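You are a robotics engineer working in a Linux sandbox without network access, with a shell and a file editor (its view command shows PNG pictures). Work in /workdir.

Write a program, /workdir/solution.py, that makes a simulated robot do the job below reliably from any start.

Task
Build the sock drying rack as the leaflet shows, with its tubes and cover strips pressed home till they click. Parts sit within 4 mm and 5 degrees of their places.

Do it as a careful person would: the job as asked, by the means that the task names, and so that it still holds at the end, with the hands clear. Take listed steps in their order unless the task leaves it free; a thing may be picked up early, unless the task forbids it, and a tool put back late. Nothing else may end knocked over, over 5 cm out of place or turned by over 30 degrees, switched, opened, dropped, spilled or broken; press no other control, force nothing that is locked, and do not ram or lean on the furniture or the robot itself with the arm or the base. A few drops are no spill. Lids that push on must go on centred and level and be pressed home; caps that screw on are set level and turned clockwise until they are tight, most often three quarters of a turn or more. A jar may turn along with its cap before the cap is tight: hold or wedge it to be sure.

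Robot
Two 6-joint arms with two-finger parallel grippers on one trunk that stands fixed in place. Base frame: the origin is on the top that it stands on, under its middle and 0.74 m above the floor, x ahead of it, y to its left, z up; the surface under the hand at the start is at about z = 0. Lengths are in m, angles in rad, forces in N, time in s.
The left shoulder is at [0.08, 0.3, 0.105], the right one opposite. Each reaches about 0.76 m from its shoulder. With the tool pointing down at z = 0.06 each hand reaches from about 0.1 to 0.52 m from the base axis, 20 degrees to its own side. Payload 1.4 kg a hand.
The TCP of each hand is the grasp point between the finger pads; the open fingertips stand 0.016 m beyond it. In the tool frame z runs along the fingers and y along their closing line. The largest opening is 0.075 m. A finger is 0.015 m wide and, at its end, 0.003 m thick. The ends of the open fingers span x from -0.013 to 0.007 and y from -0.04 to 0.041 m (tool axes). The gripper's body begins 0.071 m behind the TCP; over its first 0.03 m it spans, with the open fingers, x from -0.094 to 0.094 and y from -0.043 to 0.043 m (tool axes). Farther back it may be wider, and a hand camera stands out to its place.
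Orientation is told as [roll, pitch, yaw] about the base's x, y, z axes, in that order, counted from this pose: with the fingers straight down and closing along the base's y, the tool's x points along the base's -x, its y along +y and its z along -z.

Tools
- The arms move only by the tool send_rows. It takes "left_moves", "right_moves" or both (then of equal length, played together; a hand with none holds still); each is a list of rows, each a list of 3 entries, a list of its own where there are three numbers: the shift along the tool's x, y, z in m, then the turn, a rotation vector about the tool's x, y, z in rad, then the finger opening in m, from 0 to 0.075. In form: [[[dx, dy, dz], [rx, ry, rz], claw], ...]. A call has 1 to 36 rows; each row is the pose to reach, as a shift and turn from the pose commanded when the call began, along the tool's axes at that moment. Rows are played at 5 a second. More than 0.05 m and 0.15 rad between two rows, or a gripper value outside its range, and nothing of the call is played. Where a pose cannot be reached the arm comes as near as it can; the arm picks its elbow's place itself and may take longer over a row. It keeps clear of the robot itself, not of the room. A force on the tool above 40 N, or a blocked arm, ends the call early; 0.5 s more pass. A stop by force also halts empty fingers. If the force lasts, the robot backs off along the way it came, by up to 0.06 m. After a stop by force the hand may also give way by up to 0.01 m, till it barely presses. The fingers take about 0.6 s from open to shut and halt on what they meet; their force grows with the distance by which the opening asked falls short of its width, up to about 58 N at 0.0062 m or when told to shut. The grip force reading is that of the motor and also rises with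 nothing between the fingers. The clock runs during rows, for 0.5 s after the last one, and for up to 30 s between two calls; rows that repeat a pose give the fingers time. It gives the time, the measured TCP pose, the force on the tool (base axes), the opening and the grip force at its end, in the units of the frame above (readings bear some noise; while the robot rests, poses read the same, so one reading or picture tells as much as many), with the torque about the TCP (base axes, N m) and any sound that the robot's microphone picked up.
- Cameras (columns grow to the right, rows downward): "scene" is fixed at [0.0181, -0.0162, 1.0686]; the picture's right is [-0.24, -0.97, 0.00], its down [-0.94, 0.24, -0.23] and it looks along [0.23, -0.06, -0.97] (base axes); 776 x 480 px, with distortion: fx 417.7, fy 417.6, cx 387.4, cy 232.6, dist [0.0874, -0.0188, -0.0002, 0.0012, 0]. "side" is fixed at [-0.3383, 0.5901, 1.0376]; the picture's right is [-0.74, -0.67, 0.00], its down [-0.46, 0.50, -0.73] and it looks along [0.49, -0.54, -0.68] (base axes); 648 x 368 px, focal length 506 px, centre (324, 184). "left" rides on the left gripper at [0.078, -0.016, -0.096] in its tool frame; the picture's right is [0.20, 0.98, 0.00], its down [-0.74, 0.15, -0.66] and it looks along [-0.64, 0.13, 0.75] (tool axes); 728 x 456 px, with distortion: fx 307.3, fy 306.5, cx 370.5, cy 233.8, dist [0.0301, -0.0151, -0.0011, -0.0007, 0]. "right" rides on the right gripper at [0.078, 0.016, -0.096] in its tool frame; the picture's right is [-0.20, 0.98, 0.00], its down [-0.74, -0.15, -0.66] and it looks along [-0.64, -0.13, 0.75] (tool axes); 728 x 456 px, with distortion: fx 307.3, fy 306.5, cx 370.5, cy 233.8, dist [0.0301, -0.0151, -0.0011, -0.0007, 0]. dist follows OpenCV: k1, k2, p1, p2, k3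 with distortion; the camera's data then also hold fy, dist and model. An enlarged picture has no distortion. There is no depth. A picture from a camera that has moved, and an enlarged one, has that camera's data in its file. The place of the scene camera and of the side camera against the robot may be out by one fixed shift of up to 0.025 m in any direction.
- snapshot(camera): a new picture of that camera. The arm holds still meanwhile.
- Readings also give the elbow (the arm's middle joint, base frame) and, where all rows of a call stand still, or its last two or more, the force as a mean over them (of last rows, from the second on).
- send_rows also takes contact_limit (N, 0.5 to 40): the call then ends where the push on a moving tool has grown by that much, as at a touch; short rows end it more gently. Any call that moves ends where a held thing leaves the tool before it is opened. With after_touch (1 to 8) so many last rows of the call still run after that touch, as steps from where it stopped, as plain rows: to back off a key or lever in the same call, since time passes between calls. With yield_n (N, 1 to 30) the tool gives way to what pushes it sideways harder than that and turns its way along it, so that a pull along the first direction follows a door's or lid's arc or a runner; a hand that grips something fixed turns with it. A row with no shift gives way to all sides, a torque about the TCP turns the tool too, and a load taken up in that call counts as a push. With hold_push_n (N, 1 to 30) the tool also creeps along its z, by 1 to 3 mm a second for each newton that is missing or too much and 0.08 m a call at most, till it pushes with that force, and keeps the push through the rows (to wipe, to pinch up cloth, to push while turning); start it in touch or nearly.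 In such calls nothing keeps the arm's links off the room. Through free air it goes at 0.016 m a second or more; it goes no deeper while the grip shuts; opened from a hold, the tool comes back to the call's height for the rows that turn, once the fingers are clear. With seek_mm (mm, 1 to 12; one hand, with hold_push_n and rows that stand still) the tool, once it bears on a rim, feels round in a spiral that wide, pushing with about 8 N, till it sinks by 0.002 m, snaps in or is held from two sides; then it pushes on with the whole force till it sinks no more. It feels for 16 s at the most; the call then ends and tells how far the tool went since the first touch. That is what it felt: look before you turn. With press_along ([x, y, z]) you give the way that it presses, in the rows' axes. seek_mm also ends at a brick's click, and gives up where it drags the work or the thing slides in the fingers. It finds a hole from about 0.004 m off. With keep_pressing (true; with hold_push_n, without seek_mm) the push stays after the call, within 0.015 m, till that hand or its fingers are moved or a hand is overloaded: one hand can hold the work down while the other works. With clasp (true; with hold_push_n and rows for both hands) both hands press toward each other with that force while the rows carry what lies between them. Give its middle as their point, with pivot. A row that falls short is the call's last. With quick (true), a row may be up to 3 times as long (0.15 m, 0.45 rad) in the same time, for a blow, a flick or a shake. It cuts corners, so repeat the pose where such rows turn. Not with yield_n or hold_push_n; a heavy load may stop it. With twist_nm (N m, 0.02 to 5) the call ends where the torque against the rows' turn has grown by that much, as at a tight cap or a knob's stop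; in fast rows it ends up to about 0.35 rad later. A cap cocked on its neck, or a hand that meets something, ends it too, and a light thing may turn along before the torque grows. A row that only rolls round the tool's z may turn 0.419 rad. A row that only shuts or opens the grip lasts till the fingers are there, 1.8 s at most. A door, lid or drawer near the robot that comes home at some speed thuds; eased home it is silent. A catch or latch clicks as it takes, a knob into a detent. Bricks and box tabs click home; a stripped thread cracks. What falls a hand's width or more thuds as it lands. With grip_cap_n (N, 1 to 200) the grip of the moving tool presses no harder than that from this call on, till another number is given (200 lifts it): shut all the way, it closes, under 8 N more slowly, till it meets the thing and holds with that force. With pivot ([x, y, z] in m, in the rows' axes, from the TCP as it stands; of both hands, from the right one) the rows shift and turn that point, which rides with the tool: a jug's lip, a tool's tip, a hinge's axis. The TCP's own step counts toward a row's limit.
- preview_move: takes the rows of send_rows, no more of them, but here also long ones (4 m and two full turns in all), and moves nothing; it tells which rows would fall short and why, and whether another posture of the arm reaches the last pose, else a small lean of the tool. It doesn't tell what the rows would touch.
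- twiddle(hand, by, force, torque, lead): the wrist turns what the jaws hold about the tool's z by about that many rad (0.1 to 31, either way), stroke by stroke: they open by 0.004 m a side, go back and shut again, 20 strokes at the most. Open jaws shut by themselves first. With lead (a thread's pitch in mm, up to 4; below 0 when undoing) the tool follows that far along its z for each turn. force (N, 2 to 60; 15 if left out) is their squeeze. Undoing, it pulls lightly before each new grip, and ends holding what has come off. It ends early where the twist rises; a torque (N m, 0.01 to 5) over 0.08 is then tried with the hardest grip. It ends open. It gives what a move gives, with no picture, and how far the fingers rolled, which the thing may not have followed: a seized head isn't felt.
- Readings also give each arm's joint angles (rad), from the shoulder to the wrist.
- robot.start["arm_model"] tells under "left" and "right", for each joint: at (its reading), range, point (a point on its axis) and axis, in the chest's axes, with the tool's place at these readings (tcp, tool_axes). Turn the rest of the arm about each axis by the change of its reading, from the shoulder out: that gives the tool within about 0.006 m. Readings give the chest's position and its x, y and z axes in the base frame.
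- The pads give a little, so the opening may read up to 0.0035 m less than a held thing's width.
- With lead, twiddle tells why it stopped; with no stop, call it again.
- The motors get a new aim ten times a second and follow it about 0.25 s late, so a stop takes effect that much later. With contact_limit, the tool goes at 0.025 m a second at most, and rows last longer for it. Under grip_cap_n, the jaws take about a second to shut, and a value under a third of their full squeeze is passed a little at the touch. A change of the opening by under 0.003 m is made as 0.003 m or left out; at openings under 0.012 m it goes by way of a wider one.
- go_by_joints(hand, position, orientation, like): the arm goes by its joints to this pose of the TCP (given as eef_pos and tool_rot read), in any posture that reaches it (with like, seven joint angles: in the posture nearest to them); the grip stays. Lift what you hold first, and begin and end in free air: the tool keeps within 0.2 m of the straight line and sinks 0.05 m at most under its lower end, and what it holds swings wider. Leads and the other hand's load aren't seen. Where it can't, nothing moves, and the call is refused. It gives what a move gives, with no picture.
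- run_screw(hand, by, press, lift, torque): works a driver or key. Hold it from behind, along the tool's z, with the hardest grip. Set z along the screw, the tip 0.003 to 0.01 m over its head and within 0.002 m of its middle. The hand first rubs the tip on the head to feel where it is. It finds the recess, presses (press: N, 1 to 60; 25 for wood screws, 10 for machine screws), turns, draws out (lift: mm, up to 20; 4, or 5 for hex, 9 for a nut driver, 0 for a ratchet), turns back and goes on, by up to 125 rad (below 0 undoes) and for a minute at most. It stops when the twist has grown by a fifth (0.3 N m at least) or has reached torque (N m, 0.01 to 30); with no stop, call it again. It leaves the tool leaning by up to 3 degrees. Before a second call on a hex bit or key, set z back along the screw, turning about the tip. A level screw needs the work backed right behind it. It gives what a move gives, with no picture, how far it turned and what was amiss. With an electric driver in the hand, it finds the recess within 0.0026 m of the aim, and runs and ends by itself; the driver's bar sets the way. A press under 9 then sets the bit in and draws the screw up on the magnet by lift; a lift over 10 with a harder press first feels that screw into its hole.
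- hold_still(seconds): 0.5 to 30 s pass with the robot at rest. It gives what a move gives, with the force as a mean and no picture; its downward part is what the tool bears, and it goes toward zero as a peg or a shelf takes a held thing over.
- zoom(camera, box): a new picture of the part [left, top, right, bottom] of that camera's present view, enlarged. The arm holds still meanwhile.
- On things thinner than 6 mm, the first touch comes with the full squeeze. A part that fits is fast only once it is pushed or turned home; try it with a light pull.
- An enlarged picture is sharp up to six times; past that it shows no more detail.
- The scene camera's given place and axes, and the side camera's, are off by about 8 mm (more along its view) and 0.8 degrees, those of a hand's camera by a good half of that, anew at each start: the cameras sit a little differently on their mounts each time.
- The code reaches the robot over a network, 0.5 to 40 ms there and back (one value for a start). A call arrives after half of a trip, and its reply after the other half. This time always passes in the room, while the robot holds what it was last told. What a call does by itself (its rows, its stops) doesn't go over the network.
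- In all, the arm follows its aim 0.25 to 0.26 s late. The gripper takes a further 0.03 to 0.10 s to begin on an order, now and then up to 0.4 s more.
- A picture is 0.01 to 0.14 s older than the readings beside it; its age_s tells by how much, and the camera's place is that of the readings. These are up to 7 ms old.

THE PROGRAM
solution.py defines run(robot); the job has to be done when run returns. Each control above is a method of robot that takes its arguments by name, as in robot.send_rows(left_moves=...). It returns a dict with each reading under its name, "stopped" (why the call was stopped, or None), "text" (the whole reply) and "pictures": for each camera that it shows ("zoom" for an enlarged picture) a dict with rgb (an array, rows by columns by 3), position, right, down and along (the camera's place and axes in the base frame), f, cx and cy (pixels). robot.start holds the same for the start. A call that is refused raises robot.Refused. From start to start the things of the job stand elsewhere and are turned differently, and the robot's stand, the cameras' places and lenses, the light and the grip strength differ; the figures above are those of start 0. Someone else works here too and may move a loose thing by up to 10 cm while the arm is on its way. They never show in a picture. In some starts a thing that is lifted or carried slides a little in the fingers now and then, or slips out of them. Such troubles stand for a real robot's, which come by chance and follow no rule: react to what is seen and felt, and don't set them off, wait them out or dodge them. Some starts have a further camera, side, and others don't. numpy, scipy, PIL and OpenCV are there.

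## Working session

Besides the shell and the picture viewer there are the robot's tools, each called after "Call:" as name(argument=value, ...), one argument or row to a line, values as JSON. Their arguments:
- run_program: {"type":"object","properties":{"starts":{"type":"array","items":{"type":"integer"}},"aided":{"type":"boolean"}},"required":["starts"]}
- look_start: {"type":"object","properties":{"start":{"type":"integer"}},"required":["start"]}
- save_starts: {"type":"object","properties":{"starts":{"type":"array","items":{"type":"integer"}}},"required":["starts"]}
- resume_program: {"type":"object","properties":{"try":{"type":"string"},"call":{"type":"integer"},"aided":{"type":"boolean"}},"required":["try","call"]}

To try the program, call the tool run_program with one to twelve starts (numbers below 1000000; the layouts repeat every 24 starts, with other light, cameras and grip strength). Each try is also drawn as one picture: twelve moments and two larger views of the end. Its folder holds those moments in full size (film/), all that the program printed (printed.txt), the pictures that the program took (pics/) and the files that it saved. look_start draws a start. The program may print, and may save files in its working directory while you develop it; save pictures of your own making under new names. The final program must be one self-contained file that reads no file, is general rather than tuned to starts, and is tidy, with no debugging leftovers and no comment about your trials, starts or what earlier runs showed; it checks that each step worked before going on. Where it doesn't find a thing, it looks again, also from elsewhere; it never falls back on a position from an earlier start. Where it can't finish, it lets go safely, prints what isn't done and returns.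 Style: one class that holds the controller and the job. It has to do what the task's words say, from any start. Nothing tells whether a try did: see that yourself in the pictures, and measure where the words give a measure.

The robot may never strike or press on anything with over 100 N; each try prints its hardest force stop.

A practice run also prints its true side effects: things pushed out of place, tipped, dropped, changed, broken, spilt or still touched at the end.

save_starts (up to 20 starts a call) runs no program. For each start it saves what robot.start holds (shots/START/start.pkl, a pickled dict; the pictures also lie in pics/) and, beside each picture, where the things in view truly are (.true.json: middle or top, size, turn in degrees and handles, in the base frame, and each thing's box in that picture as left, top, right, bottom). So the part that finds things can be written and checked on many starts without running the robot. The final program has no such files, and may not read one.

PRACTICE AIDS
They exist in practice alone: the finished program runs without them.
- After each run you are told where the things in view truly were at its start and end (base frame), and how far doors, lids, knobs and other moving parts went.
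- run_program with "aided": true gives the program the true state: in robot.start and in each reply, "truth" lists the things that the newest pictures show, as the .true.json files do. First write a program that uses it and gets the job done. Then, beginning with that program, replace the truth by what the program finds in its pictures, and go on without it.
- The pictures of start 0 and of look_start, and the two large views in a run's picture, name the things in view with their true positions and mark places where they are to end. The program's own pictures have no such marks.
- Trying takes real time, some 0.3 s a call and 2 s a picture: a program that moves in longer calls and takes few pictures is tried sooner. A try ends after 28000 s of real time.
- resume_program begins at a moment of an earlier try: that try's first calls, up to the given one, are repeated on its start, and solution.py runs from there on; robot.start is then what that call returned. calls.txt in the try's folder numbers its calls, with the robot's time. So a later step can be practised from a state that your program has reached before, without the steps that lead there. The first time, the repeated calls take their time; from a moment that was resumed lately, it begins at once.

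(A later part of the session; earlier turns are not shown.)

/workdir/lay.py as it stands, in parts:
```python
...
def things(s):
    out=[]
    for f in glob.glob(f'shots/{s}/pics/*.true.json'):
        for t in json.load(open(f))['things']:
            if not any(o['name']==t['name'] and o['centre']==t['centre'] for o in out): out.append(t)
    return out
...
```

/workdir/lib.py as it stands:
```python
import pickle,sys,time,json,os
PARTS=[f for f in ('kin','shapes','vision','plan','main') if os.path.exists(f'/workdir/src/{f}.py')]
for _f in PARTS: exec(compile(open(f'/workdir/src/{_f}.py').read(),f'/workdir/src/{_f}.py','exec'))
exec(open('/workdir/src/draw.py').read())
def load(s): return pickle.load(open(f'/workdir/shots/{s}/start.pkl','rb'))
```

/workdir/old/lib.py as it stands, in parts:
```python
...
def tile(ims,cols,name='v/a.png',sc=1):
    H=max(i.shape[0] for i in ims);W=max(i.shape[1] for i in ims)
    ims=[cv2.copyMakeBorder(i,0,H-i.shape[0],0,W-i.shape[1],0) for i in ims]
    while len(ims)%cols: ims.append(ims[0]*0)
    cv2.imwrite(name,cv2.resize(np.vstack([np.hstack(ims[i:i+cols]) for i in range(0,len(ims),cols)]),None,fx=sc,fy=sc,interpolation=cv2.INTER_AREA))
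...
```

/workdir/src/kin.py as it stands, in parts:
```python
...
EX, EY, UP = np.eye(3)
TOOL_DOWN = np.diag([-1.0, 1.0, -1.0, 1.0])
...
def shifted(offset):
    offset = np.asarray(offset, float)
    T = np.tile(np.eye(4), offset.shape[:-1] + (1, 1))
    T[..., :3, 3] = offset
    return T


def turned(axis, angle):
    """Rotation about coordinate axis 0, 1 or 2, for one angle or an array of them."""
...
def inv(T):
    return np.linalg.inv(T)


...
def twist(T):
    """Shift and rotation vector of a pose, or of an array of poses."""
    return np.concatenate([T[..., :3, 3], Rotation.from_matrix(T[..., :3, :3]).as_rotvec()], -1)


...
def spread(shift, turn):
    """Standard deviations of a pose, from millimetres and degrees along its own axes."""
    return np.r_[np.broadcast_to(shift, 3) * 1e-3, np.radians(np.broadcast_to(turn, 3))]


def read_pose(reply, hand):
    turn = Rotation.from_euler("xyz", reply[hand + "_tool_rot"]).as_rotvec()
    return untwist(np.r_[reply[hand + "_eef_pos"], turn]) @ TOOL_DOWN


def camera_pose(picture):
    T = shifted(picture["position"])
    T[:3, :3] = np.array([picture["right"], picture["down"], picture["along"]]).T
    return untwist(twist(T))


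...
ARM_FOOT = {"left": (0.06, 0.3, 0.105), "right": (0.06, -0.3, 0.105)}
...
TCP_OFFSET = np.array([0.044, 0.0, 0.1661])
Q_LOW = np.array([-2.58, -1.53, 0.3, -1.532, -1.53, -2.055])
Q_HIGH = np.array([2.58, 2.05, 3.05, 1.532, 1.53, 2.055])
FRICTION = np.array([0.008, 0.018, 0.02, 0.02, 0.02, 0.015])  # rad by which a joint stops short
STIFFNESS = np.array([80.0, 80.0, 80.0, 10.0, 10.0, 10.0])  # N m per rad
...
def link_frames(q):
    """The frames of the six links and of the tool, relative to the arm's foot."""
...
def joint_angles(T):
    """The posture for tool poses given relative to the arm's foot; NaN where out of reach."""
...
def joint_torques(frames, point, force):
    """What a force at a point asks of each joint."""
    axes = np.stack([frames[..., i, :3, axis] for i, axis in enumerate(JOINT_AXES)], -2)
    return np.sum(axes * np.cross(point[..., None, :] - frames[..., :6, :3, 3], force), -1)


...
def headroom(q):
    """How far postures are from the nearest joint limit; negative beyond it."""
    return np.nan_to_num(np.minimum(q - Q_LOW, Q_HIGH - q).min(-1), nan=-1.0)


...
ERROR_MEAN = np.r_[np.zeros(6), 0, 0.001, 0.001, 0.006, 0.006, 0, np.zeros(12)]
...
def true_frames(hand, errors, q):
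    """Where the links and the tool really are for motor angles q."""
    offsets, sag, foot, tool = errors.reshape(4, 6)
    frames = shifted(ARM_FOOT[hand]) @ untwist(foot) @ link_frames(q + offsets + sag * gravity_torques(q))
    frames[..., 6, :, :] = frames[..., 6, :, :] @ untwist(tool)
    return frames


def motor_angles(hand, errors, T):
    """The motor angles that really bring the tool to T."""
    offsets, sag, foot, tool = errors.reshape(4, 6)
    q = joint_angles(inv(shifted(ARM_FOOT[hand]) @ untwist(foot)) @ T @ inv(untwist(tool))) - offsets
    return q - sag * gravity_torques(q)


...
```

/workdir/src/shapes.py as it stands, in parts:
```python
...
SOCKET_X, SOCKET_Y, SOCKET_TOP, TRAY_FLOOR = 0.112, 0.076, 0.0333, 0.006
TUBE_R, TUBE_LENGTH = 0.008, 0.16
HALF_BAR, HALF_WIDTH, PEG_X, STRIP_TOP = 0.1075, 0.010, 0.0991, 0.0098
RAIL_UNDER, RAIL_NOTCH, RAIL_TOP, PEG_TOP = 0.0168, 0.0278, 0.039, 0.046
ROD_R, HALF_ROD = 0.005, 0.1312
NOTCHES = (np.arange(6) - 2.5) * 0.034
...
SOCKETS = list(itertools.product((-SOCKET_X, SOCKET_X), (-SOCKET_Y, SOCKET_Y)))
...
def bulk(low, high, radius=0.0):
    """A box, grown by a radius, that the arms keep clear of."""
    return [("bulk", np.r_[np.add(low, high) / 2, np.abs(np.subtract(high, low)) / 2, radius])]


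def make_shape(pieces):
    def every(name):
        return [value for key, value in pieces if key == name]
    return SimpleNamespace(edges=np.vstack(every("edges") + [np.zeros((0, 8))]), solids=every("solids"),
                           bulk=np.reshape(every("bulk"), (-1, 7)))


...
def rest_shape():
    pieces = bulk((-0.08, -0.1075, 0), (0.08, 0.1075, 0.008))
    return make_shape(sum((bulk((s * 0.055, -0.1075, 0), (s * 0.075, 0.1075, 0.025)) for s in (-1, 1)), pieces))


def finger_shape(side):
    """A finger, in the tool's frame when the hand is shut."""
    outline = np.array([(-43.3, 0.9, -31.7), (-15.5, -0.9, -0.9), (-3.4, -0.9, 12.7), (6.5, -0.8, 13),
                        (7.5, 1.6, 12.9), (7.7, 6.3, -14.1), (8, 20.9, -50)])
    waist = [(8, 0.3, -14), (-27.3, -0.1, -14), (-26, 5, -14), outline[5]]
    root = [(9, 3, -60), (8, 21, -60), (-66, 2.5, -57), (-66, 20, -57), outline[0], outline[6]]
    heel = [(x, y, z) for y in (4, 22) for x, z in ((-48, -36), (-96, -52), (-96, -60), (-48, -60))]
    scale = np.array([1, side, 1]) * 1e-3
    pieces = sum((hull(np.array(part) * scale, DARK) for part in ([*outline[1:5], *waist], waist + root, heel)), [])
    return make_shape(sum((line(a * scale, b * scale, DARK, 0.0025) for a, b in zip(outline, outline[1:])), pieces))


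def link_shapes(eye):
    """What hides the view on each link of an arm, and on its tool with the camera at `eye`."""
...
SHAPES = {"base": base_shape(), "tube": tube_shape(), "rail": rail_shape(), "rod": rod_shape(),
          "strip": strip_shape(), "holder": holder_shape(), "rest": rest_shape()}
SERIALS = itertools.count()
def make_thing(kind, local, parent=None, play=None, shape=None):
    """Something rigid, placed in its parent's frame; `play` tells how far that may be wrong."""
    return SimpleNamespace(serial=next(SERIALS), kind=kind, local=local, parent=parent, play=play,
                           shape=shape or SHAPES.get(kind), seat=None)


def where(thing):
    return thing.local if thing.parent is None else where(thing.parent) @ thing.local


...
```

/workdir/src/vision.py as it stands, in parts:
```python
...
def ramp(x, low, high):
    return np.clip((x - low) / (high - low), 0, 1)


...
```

View /workdir/runs/008_start12/film.png

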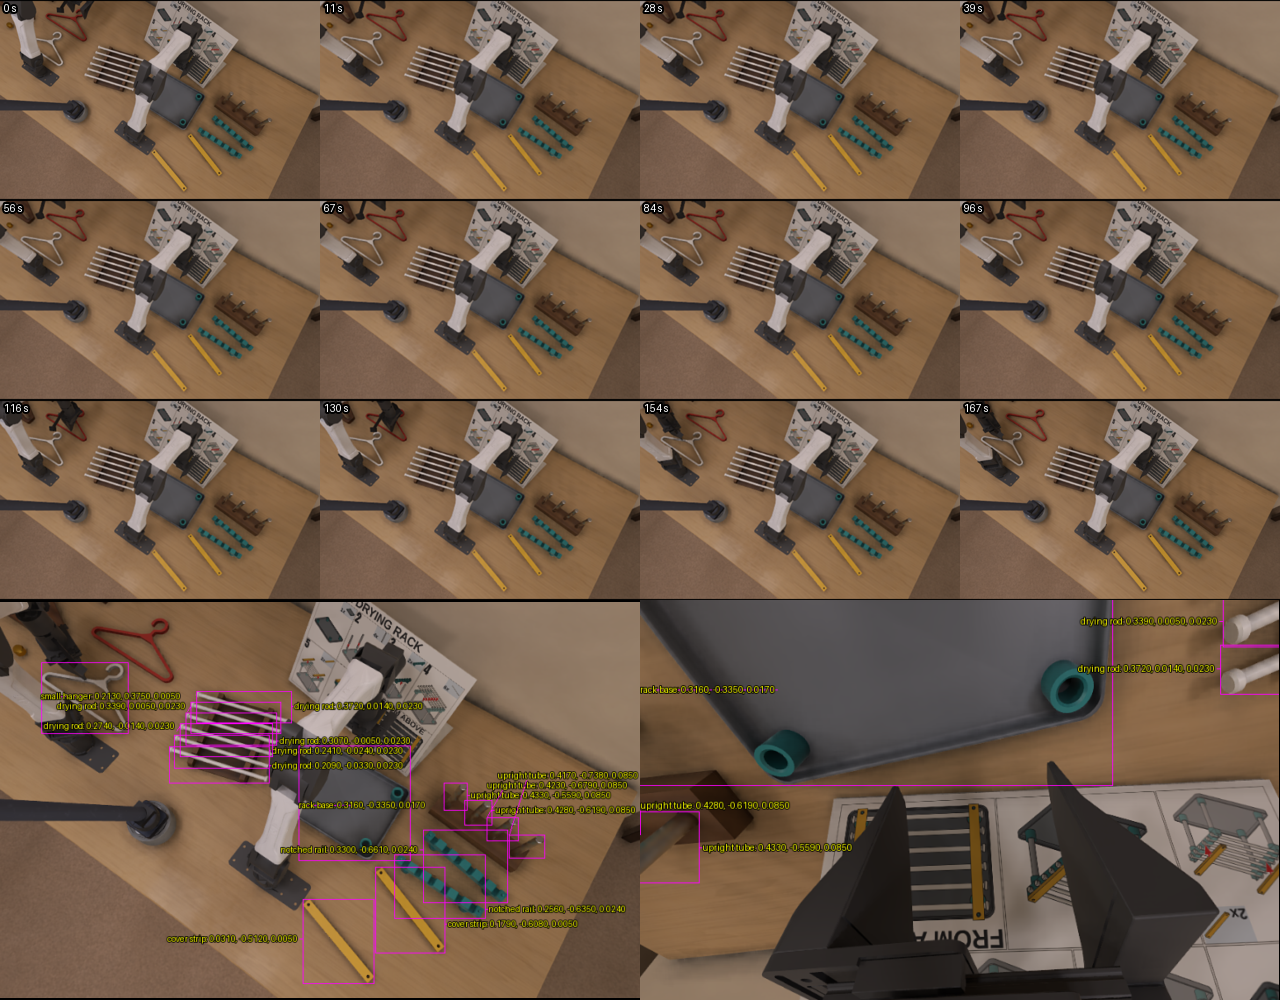

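```bash
cd /workdir && cat > src/plan.py <<'EOF'


# ---------------------------------------------------------------- planning

def chain(*beads):
    """Spheres (x, y, z, radius); between two given ones comes the count of steps from one to the next."""
    steps = [np.linspace(a, b, count + 1)[1:] for a, count, b in zip(beads[::2], beads[1::2], beads[2::2])]
    return np.vstack([beads[0], *steps])


def bar_grasps(height, offsets):
    """Tool poses across a lying bar, and how awkward each is."""
    offset, tilt = (grid.ravel() for grid in np.meshgrid(offsets, np.radians(np.arange(-30, 46, 7.5))))
    poses = shifted(np.outer(offset, EX) + height * UP) @ turned(1, -tilt) @ TOOL_DOWN
    return poses, ((offset - 0.01) / 0.06) ** 2 + (tilt / 0.7) ** 2


def tube_grasps():
    height, tilt = (grid.ravel() for grid in np.meshgrid((0.085, 0.1, 0.12, 0.14), np.radians(np.arange(15, 70, 9))))
    poses = shifted(np.outer(height, UP)) @ turned(1, -tilt) @ TOOL_DOWN
    return poses, ((height - 0.085) / 0.06) ** 2 + ((tilt - 0.6) / 0.5) ** 2


def either_way(axis, turns):
    """The given turns of a part, each also with its ends swapped about that axis."""
    return np.concatenate([turns, turned(axis, np.pi) @ turns])


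def handling(width, opening, depth, grasps, alike, beads, ends, rolls=(0,)):
    """How a kind of part is handled: `depth` is how far it goes into its seat, `alike` are the turns
    that leave it looking the same, and `rolls` the angles by which it may lean over when reach is short."""
    return SimpleNamespace(width=width, opening=opening, depth=depth, grasps=grasps[0], awkward=grasps[1],
                           alike=alike, beads=np.vstack(beads), ends=np.array(ends, float), rolls=np.radians(rolls))


SPINS = np.radians(np.arange(0, 360, 12))
ROLLS = (0, -4, 4, -8, 8, -12, 12, -16, 16, -21, 21)
HANDLING = {
    "tube": handling(0.016, 0.046, 0.028, tube_grasps(), either_way(0, turned(2, SPINS)),
                     [chain((0, 0, 0.008, TUBE_R), 9, (0, 0, 0.152, TUBE_R))], [(0, 0, 0), (0, 0, 0.06)]),
    "rail": handling(0.02, 0.042, 0.017, bar_grasps(0.033, np.linspace(-0.08, 0.08, 9)), either_way(2, [np.eye(4)]),
                     [chain((-0.1, 0, 0.029, 0.012), 12, (0.1, 0, 0.029, 0.012)),
                      chain((-SOCKET_Y, 0, 0.012, 0.014), 1, (SOCKET_Y, 0, 0.012, 0.014))],
                     [(-SOCKET_Y, 0, 0), (SOCKET_Y, 0, 0)], ROLLS),
    "rod": handling(0.01, 0.028, 0.012, bar_grasps(0.006, np.linspace(-0.06, 0.06, 5)), either_way(2, turned(0, SPINS)),
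                    [chain((-0.126, 0, 0, 0.006), 18, (0.126, 0, 0, 0.006))], [(-SOCKET_X, 0, 0), (SOCKET_X, 0, 0)]),
    "strip": handling(0.02, 0.042, 0.008, bar_grasps(0.0175, np.linspace(-0.08, 0.08, 9)), either_way(2, [np.eye(4)]),
                      [chain((-0.103, y, 0.005, 0.005), 12, (0.103, y, 0.005, 0.005)) for y in (-0.005, 0.005)],
                      [(-PEG_X, 0, 0), (PEG_X, 0, 0)], ROLLS)}
HANDLING["tube"].alike[len(SPINS):, 2, 3] = TUBE_LENGTH
HOVER = 0.008  # gap under a part while it is lined up with its seat
HARDEST_PRESS = 32.0

LINK_BEADS = {1: chain((0, 0, 0.14, 0.04), 2, (0, 0, 0.27, 0.045)),
              2: chain((-0.03, 0, 0.02, 0.07), 1, (-0.06, 0, 0.1, 0.04), 3, (-0.06, 0, 0.245, 0.045)),
              3: chain((-0.02, 0, 0.07, 0.06))}
PALM_BEADS = np.vstack([chain((-0.05, 0, -0.18, 0.045), 2, (-0.05, 0, -0.11, 0.042))]
                       + [chain((-0.084, y, -0.076, 0.016), 3, (-0.004, y, -0.076, 0.016)) for y in (-0.032, 0, 0.032)])
FINGER_BEADS = chain((-0.002, 0, -0.05, 0.0105), 4, (0.004, 0, -0.014, 0.0035), 4, (0.005, 0, 0.013, 0.002), 1,
                     (-0.003, 0, 0.013, 0.002), 4, (-0.025, 0, -0.016, 0.003), 3, (-0.045, 0, -0.043, 0.008), 3,
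                     (-0.088, 0, -0.059, 0.009))


def arm_beads(arm, q, gap, load=None):
    """Centres and radii of spheres that fill an arm in the postures q; `load` holds more, in the tool's frame."""
    fingers = [FINGER_BEADS + np.outer(gap / 2 + FINGER_BEADS[:, 3], (0, side, 0, 0)) for side in (-1, 1)]
    eye = arm.camera.local[:3, 3]
    camera = chain((0, eye[1], -0.116, 0.013), 2, (0.05, eye[1], -0.116, 0.013), 1, (*(eye + (0.009, 0, -0.011)), 0.03))
    sets = [*LINK_BEADS.items(), (6, np.vstack([PALM_BEADS, camera, *fingers]))] + ([] if load is None else [(6, load)])
    frames = true_frames(arm.hand, arm.errors, q)
    centres = [beads[..., :3] @ frames[:, link, :3, :3].transpose(0, 2, 1) + frames[:, link, None, :3, 3]
               for link, beads in sets]
    radii = [beads.reshape(-1, *beads.shape[-2:])[0, :, 3] for _, beads in sets]
    return np.float32(np.concatenate(centres, 1)), np.float32(np.concatenate(radii))


def load_beads(kind, grasps):
    """The spheres of a held part in the tool's frame."""
    beads = HANDLING[kind].beads
    placed = np.c_[beads[:, :3], np.ones(len(beads))] @ np.swapaxes(inv(grasps), -1, -2)
    placed[..., 3] = beads[:, 3]
    return placed


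def obstacles_of(things, other_arm):
    """The rounded boxes that an arm has to keep clear of."""
    boxes = [(where(thing) @ shifted(row[:3]), row[3:]) for thing in things for row in thing.shape.bulk]
    centres, radii = arm_beads(other_arm, other_arm.q[None], 0)
    boxes += [(shifted(centre), (0, 0, 0, radius + 0.02)) for centre, radius in zip(centres[0], radii) if radius > 0.02]
    boxes += [(where(other_arm.tool) @ shifted((-0.04, 0, -0.04)), (0.05, 0.05, 0.05, 0.02))]
    frames, sizes = np.float32(inv([T for T, _ in boxes])), np.float32([size for _, size in boxes])
    return SimpleNamespace(turns=frames[:, :3, :3].transpose(1, 2, 0).copy(), shifts=frames[:, :3, 3].T,
                           halves=sizes[:, :3].T, radii=sizes[:, 3])


def clearance(arm, q, gap, load, obstacles):
    """The least distance, in each posture, to the obstacles, to the table and from the hand to the upper arm."""
    centres, radii = arm_beads(arm, q, gap, load)
    nearest = []
    for points in np.array_split(centres.reshape(-1, 3), 1 + centres.size // 6000):
        squares = sum(np.maximum(np.abs(points @ turn + shift) - half, 0) ** 2
                      for turn, shift, half in zip(obstacles.turns, obstacles.shifts, obstacles.halves))
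        nearest.append(np.minimum((np.sqrt(squares) - obstacles.radii).min(1), points[:, 2] + 0.002))
    upper, hand = slice(len(LINK_BEADS[1])), slice(sum(map(len, LINK_BEADS.values())), None)
    own = np.linalg.norm(centres[:, hand, None] - centres[:, None, upper], axis=3) - radii[hand, None] - radii[upper]
    return np.minimum((np.concatenate(nearest).reshape(len(q), -1) - radii).min(1), own.min((1, 2)))


def posture(arm, T):
    return motor_angles(arm.hand, arm.errors, T @ inv(arm.bias))


def easy_posture(arm, T):
    """Postures that bring the TCP to T, with the fingers swung outward as far as the wrist's limit demands."""
    T = T.copy()
    out = T[..., :3, 3] - T[..., :3, :3] @ TCP_OFFSET - ARM_FOOT[arm.hand]
    yaw = np.arctan2(out[..., 1], out[..., 0])
    for _ in range(4):
        excess = np.nan_to_num(posture(arm, T)[..., 3] - Q_HIGH[3] + 0.05, nan=0.12)
        swing = turned(2, yaw) @ turned(1, -0.8 * np.clip(excess, 0, 0.25)) @ turned(2, -yaw)
        T[..., :3, :3] = (swing @ T)[..., :3, :3]
    return posture(arm, T)


def stations(kind, T):
    """Where the tool passes when it takes or sets down a part at T: empty, there, hovering, and clear above."""
    depth = HANDLING[kind].depth
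    away = T @ shifted((0, 0, -0.055)) if kind == "tube" else shifted(0.045 * UP) @ T
    return away, T, shifted((depth + HOVER) * UP) @ T, shifted((depth + 0.035) * UP) @ T


def press_offset(arm, q, point, force):
    """By how much the motors' aim has to lead the posture q for the tool to exert a force at a point."""
    return joint_torques(true_frames(arm.hand, arm.errors, q), point, force) * (1 / STIFFNESS + ERROR_MEAN[6:12])


def visit_costs(arm, kind, poses, grasps, obstacles):
    """How hard it is to take or set down a part at each of the poses with each of the grasps; inf if impossible."""
    T = (poses[:, None] @ grasps).reshape(-1, 4, 4)
    costs = np.full(len(T), np.inf)
    able = np.flatnonzero(headroom(joint_angles(inv(shifted(ARM_FOOT[arm.hand])) @ T)) > -0.1)
    away, at, hover, above = stations(kind, T[able])
    q = np.array([easy_posture(arm, away), posture(arm, at), posture(arm, hover), easy_posture(arm, above)])
    room = headroom(q[1:3]).min(0)
    if kind == "tube":
        room = np.minimum(room, headroom(q[1] + press_offset(arm, q[1], at[:, :3, 3], -HARDEST_PRESS * UP)) + 0.04)
    good = (room > 0.04) & (headroom(q).min(0) > 0.01)
    able, q, room = able[good], q[:, good], room[good]
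    if len(able):
        how, load = HANDLING[kind], load_beads(kind, grasps[able % len(grasps)])
        space = np.min([clearance(arm, q[0], how.opening, None, obstacles) - 0.006,
                        clearance(arm, q[1], how.opening, None, obstacles),
                        clearance(arm, q[3], how.width, load, obstacles) - 0.006], 0)
        stretch = ramp(q[1, :, 2], 1.0, 0.4) + ramp(np.abs(q[1, :, 4]), 0.7, 1.3)
        costs[able] = np.where(space > 0.0005, 3 * ramp(space, 0.012, 0) ** 3 + 2 * ramp(room, 0.2, 0.04) ** 2
                               + 2 * stretch ** 2, np.inf)
    return costs.reshape(len(poses), -1)


def best_visits(arm, kind, pose, grasps, obstacles):
    """For each grasp: the least cost of a visit to a part at that pose, and the turn of the part that gives it."""
    how = HANDLING[kind]
    turns = (how.alike[:, None] @ turned(0, how.rolls)).reshape(-1, 4, 4)
    leaning = np.tile(np.abs(how.rolls) / 0.07, len(how.alike))
    costs = visit_costs(arm, kind, pose @ turns, grasps, obstacles) + (leaning + 0.5 * leaning ** 2)[:, None]
    return costs.min(0), turns[costs.argmin(0)]


LEVERS = np.array([0.4, 0.4, 0.35, 0.25, 0.2, 0.12])  # m that the hand moves per rad of each joint


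def span(a, b):
    return np.linalg.norm((b - a) * LEVERS, axis=-1)


def find_route(start, goal, space_at, rng):
    """Postures from start to goal with free straight moves between them (two random trees), or None."""
    ends = np.array([start, goal])
    least = space_at(ends)
    least = np.minimum(0.7 * least, least - 0.002)

    def free(a, b):
        q = np.linspace(a, b, 2 + int(span(a, b) / 0.012))
        return np.all(space_at(q) >= np.minimum((least + 0.12 * span(ends, q[:, None])).min(1), 0.035))

    trees = [[[start]], [[goal]]]
    route = [start, goal] if free(start, goal) else None
    for attempt in range(1500):
        if route:
            return shorten(route, free, rng)
        side = attempt % 2
        aim = start + rng.uniform() * (goal - start) + rng.normal((0, -0.25, -0.25, 0, 0, 0), 0.25 + attempt / 1500)
        branch = min(trees[side], key=lambda path: span(path[-1], aim))
        step = (aim - branch[-1]) * min(1, rng.uniform(0.03, 0.25) / span(branch[-1], aim))
        node = np.clip(branch[-1] + step, Q_LOW + 0.05, Q_HIGH - 0.05)
        if free(branch[-1], node):
            trees[side].append(branch + [node])
            other = min(trees[1 - side], key=lambda path: span(path[-1], node))
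            if free(node, other[-1]):
                route = (branch + [node] + other[::-1])[::-1 if side else 1]
    return None


def shorten(route, free, rng):
    for _ in range(12):
        i, j = np.sort(rng.integers(len(route), size=2))
        if j > i + 1 and free(route[i], route[j]):
            route = route[:i + 1] + route[j:]
    return route


def paced(a, b, step=0.04):
    """Postures for the rows from a to b, easing in and out, with the tool moving by at most `step` a row."""
    for count in range(2, 400):
        share = (1 - np.cos(np.linspace(0, np.pi, count + 1))) / 4 + np.linspace(0, 0.5, count + 1)
        q = a + share[:, None] * (b - a)
        tool = link_frames(q)[:, 6]
        moves = np.linalg.norm(twist(inv(tool[:-1]) @ tool[1:]).reshape(-1, 2, 3), axis=2)
        if np.all(moves < (step, 3.3 * step)) and np.abs(np.diff(q, axis=0)).max() < 4 * step:
            break
    return list(q[1:])
EOF
python3 - <<'EOF'
import re
s=open('/workdir/src/kin.py').read()
s=s.replace("Q_LOW = np.array([-2.58, -1.53, 0.3, -1.532, -1.53, -2.055])","Q_LOW = np.array([-2.58, -1.0, 0.4, -1.532, -1.35, -2.055])")
s=s.replace("Q_HIGH = np.array([2.58, 2.05, 3.05, 1.532, 1.53, 2.055])","Q_HIGH = np.array([2.58, 2.05, 3.0, 1.532, 1.35, 2.055])")
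open('/workdir/src/kin.py','w').write(s)
s=open('/workdir/src/shapes.py').read()
s=s.replace('''def finger_shape(side):''','''def leaflet_shape():
    """The leaflet leans back from its lower edge, which lies along x; its back is toward +y."""
    return make_shape(sum((bulk((-0.22, 0.5 * z, 0), (0.22, 0.2, z + 0.045)) for z in np.arange(0, 0.26, 0.045)), []))


def fixtures_shape():
    """The arms' feet, the camera's pole and the wall."""
    pieces = bulk((-0.01, 0, 0), (-0.01, 0, 1.5), 0.04) + bulk((-0.01, 0, 0), (-0.01, 0, 0.02), 0.06)
    for x, y, z in ARM_FOOT.values():
        pieces += bulk((x, y, 0), (x + 0.02, y, z), 0.048) + bulk((x - 0.038, y - 0.1, 0), (x + 0.038, y + 0.1, 0.02))
    return make_shape(pieces + bulk((0.76, -2, 0), (1, 2, 2)))


def finger_shape(side):''')
s=s.replace('''"rest": rest_shape()}''','''"rest": rest_shape(), "leaflet": leaflet_shape(),
          "fixtures": fixtures_shape()}''')
s+='''

def make_seats(base):
    """The places of all parts on the base, in the leaflet's order."""
    rail_z = TRAY_FLOOR + TUBE_LENGTH - RAIL_UNDER
    across = turned(2, np.pi / 2)
    poses = {"tube": [shifted((x, y, TRAY_FLOOR)) for x, y in SOCKETS],
             "rail": [shifted((x, 0, rail_z)) @ across for x in (-SOCKET_X, SOCKET_X)],
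             "rod": [shifted((0, y, rail_z + RAIL_NOTCH + ROD_R)) for y in NOTCHES],
             "strip": [shifted((x, 0, rail_z + RAIL_TOP)) @ across for x in (-SOCKET_X, SOCKET_X)]}
    return {kind: [make_thing("seat", pose, base) for pose in poses[kind]] for kind in poses}


def make_arm(hand, start):
    """What is known of an arm: its posture, its calibration and the things that ride on it."""
    eye = inv(read_pose(start, hand)) @ camera_pose(start["pictures"][hand])
    links = {i: make_thing("link", np.eye(4), shape=shape) for i, shape in link_shapes(eye[:3, 3]).items()}
    tool = links[6]
    arm = SimpleNamespace(hand=hand, links=links, tool=tool, camera=make_thing(hand, eye, tool, spread(3, 0.4)),
                          fingers=[make_thing("finger", np.eye(4), tool, shape=finger_shape(side)) for side in (-1, 1)],
                          grip=make_thing("grip", np.eye(4), tool), errors=ERROR_MEAN, bias=np.eye(4), sightings=[],
                          load=None, opening=0.075)
    read_arm(arm, start)
    arm.command = arm.q
    return arm


def read_arm(arm, reply):
    arm.q = joint_angles(inv(shifted(ARM_FOOT[arm.hand])) @ read_pose(reply, arm.hand))
    arm.gap = reply[arm.hand + "_finger_gap"]
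    frames = true_frames(arm.hand, arm.errors, arm.q)
    for i, link in arm.links.items():
        link.local = frames[i]
    arm.tool.local = frames[6] @ arm.bias
    for side, finger in zip((-1, 1), arm.fingers):
        finger.local = shifted(side * arm.gap / 2 * EY)
'''
open('/workdir/src/shapes.py','w').write(s)
EOF
cat > t3.py <<'EOF'
from lib import *
from lay import things
def world(s):
    T=things(s);W=[make_thing('fixtures',np.eye(4))]
    of=lambda n:[t for t in T if t['name']==n]
    P=lambda t,z,a=0:shifted([*t['centre'][:2],z])@turned(2,np.radians(t['yaw']+a))
    base=make_thing('base',P(of('rack base')[0],0));W.append(base)
    for n,k,z,a in(('upright tube','tube',.005,0),('notched rail','rail',0,90),('drying rod','rod',.023,0),('cover strip','strip',0,90)):
        W+=[make_thing(k,P(t,z,a)) for t in of(n)]
    for n,k in(('upright tube','holder'),('drying rod','rest')):
        W.append(make_thing(k,P(dict(centre=np.mean([t['centre'] for t in of(n)],0),yaw=of(n)[0]['yaw']),0)))
    W.append(make_thing('leaflet',shifted([.54,base.local[1,3],0])@turned(2,-np.pi/2)))
    return W,base
if __name__=='__main__':
  for s in map(int,sys.argv[1:]):
    W,base=world(s);d=load(s);arms=[make_arm(h,d) for h in('left','right')];seats=make_seats(base);t0=time.time()
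    for a,k in zip(arms,(1,-1)):
        a.q=np.array([k*2.2,-.3,1.2,1.3,0,0]);a.tool.local=true_frames(a.hand,a.errors,a.q)[6]
    print('layout',s)
    for kind in seats:
        how=HANDLING[kind];parts=[t for t in W if t.kind==kind]
        C=np.zeros((2,len(parts),len(parts)));PK=np.zeros((2,len(parts)));PL=PK.copy()
        for i,a in enumerate(arms):
            pk=np.array([best_visits(a,kind,where(p),how.grasps,obstacles_of([t for t in W if t is not p],arms[1-i]))[0] for p in parts])
            pl=np.array([best_visits(a,kind,where(p),how.grasps,obstacles_of(W,arms[1-i]))[0] for p in seats[kind]])
            C[i]=(pk[:,None]+pl[None]+how.awkward).min(2);PK[i]=(pk+how.awkward).min(1);PL[i]=(pl+how.awkward).min(1)
        r,c=linear_sum_assignment(np.minimum(C.min(0),99))
        print(f'  {kind:5s}',' '.join(f"{'LR'[C[:,i,j].argmin()]}{C[:,i,j].min():.1f}" for i,j in zip(r,c)),*(('pick',PK.T.round(0).tolist(),'place',PL.T.round(0).tolist()) if C.min(0)[r,c].max()>7 else ()))
        for p,t in zip(parts,seats[kind]): p.local=where(t)
    print('  time',round(time.time()-t0,1))
EOF
(python3 t3.py 0 1 2 3 4 5 6 7 8 9 10 11 > v/o1.txt 2>&1 & python3 t3.py 12 13 14 15 16 17 18 19 20 21 22 23 > v/o2.txt 2>&1; wait; cat v/o1.txt v/o2.txt | grep -v time | tr -s ' ' | tr '\n' '|' | sed 's/layout/\n/g'; grep time v/o1.txt | head -3)
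```

```text
 0| tube R0.0 R0.1 R0.1 R0.0| rail R3.1 R1.2| rod L0.4 R0.4 L0.4 L0.4 L0.4 L0.4| strip R2.7 R5.2|
 1| tube L0.0 L0.1 L0.1 R0.0| rail L5.1 L1.4| rod L0.6 L0.5 L0.5 L0.7 L0.8 L0.9| strip L2.6 L7.9 pick [[1.0, 1.0], [1.0, 1.0]] place [[7.0, inf], [2.0, 3.0]]|
 2| tube R0.0 R0.1 R0.1 R0.0| rail R0.9 R0.3| rod L0.4 L0.4 L0.4 L0.4 L0.4 L0.5| strip R2.2 R1.6|
 3| tube R0.0 R0.1 R0.1 R0.0| rail R0.3 R0.4| rod R0.9 R1.0 R1.1 L1.4 L1.3 L1.3| strip R1.6 R1.6|
 4| tube L0.2 R0.1 R0.1 R0.0| rail L1.0 R0.6| rod L0.4 L0.4 L0.4 L0.4 L0.5 L0.4| strip R2.3 L1.8|
 5| tube R0.1 R0.1 R0.1 R0.0| rail R0.6 R0.3| rod R0.9 R0.9 R0.9 R0.9 R0.9 R1.0| strip R1.5 R1.6|
 6| tube R0.0 R0.1 R0.1 R0.0| rail R0.3 R0.6| rod L1.1 L0.9 L1.1 L1.0 L1.0 L0.8| strip R1.4 Linf pick [[inf, 1.0], [inf, inf]] place [[1.0, 1.0], [inf, 0.0]]|
 7| tube R0.0 R0.1 R0.1 R0.0| rail R1.3 R0.4| rod L0.5 L0.5 L0.4 L0.4 L0.4 L0.4| strip L1.6 R1.5|
 8| tube L0.1 R0.1 R0.0 R0.0| rail L1.0 R0.9| rod L0.4 L0.4 L0.4 L0.4 L0.4 L0.4| strip L1.9 R1.8|
 9| tube R0.0 R0.0 R0.1 R0.0| rail R0.3 R0.6| rod L0.4 L0.4 L0.4 L0.4 L0.4 L0.4| strip R2.3 R1.6|
 10| tube R0.1 R0.1 R0.4 R1.5| rail R0.3 R0.4| rod R0.4 R0.4 R1.1 R2.3 R1.1 R1.5| strip R2.0 R1.7|
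 11| tube R0.0 R0.9 R0.1 R0.1| rail R15.6 R1.5 pick [[inf, 13.0], [inf, 0.0]] place [[15.0, 3.0], [4.0, 1.0]]| rod L0.4 R0.4 L0.4 L0.7 L0.5 L0.8| strip R2.6 R4.7|
 12| tube R0.0 R0.1 R0.1 R0.2| rail R0.3 R0.3| rod R0.4 R0.4 R0.4 R0.4 R0.4 R0.4| strip R1.4 R1.6|
 13| tube L0.0 L0.1 L0.2 R0.0| rail L3.3 L1.5| rod L0.4 L0.6 L0.5 L0.7 L0.9 L0.9| strip L2.7 Linf pick [[1.0, 1.0], [inf, inf]] place [[2.0, 3.0], [5.0, inf]]|
 14| tube R0.0 R0.1 R0.1 R0.1| rail R7.0 R8.2 pick [[inf, 0.0], [inf, 1.0]] place [[inf, 6.0], [inf, 7.0]]| rod R0.6 L0.4 L0.4 L0.6 L0.6 R0.7| strip R12.0 R10.2 pick [[inf, 1.0], [inf, 1.0]] place [[inf, 8.0], [inf, 11.0]]|
 15| tube R0.0 R0.1 R0.1 R0.3| rail R0.3 R0.3| rod R0.4 R0.4 R0.4 R0.4 R0.4 R0.4| strip R1.4 R1.6|
 16| tube L0.1 R0.1 R0.1 R0.0| rail L1.3 R0.7| rod L0.4 L0.4 L0.4 L0.4 L0.5 L0.7| strip R2.8 L1.8|
 17| tube R0.0 R0.1 R0.1 R0.0| rail R3.4 R0.4| rod L0.4 L0.4 L0.4 L0.4 L0.4 L0.4| strip L1.6 R1.6|
 18| tube R0.0 R0.1 R0.1 R0.1| rail R0.3 R0.4| rod R0.4 R0.4 R0.4 R0.4 R0.7 R1.2| strip R1.6 R1.7|
 19| tube R0.0 R0.1 R0.1 R0.1| rail R4.5 R2.3| rod L0.5 L0.5 L0.4 L0.4 L0.6 L0.6| strip R7.6 R4.8 pick [[inf, 1.0], [inf, 1.0]] place [[inf, 7.0], [4.0, 4.0]]|
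 20| tube R0.0 R0.1 R0.1 R0.0| rail R0.4 R3.6| rod L0.5 L0.5 L0.6 L0.7 L0.9 L0.9| strip R3.9 R5.8|
 21| tube L0.0 L0.1 R0.1 R0.0| rail Linf L0.7 pick [[inf, inf], [0.0, 0.0]] place [[1.0, 1.0], [3.0, 16.0]]| rod L0.4 L0.4 L0.5 L0.5 L0.7 L0.7| strip R2.0 L7.0|
 22| tube L0.0 R0.1 R0.1 R0.0| rail L0.3 R0.9| rod L0.4 L0.4 L0.4 L0.4 L0.4 L0.4| strip L3.7 R1.8|
 23| tube R0.0 R0.1 R0.1 R0.0| rail R2.4 L0.3| rod L0.4 L0.4 L0.4 L0.4 L0.4 L0.4| strip L1.8 R1.5|  time 4.0
  time 3.1
  time 3.9
```

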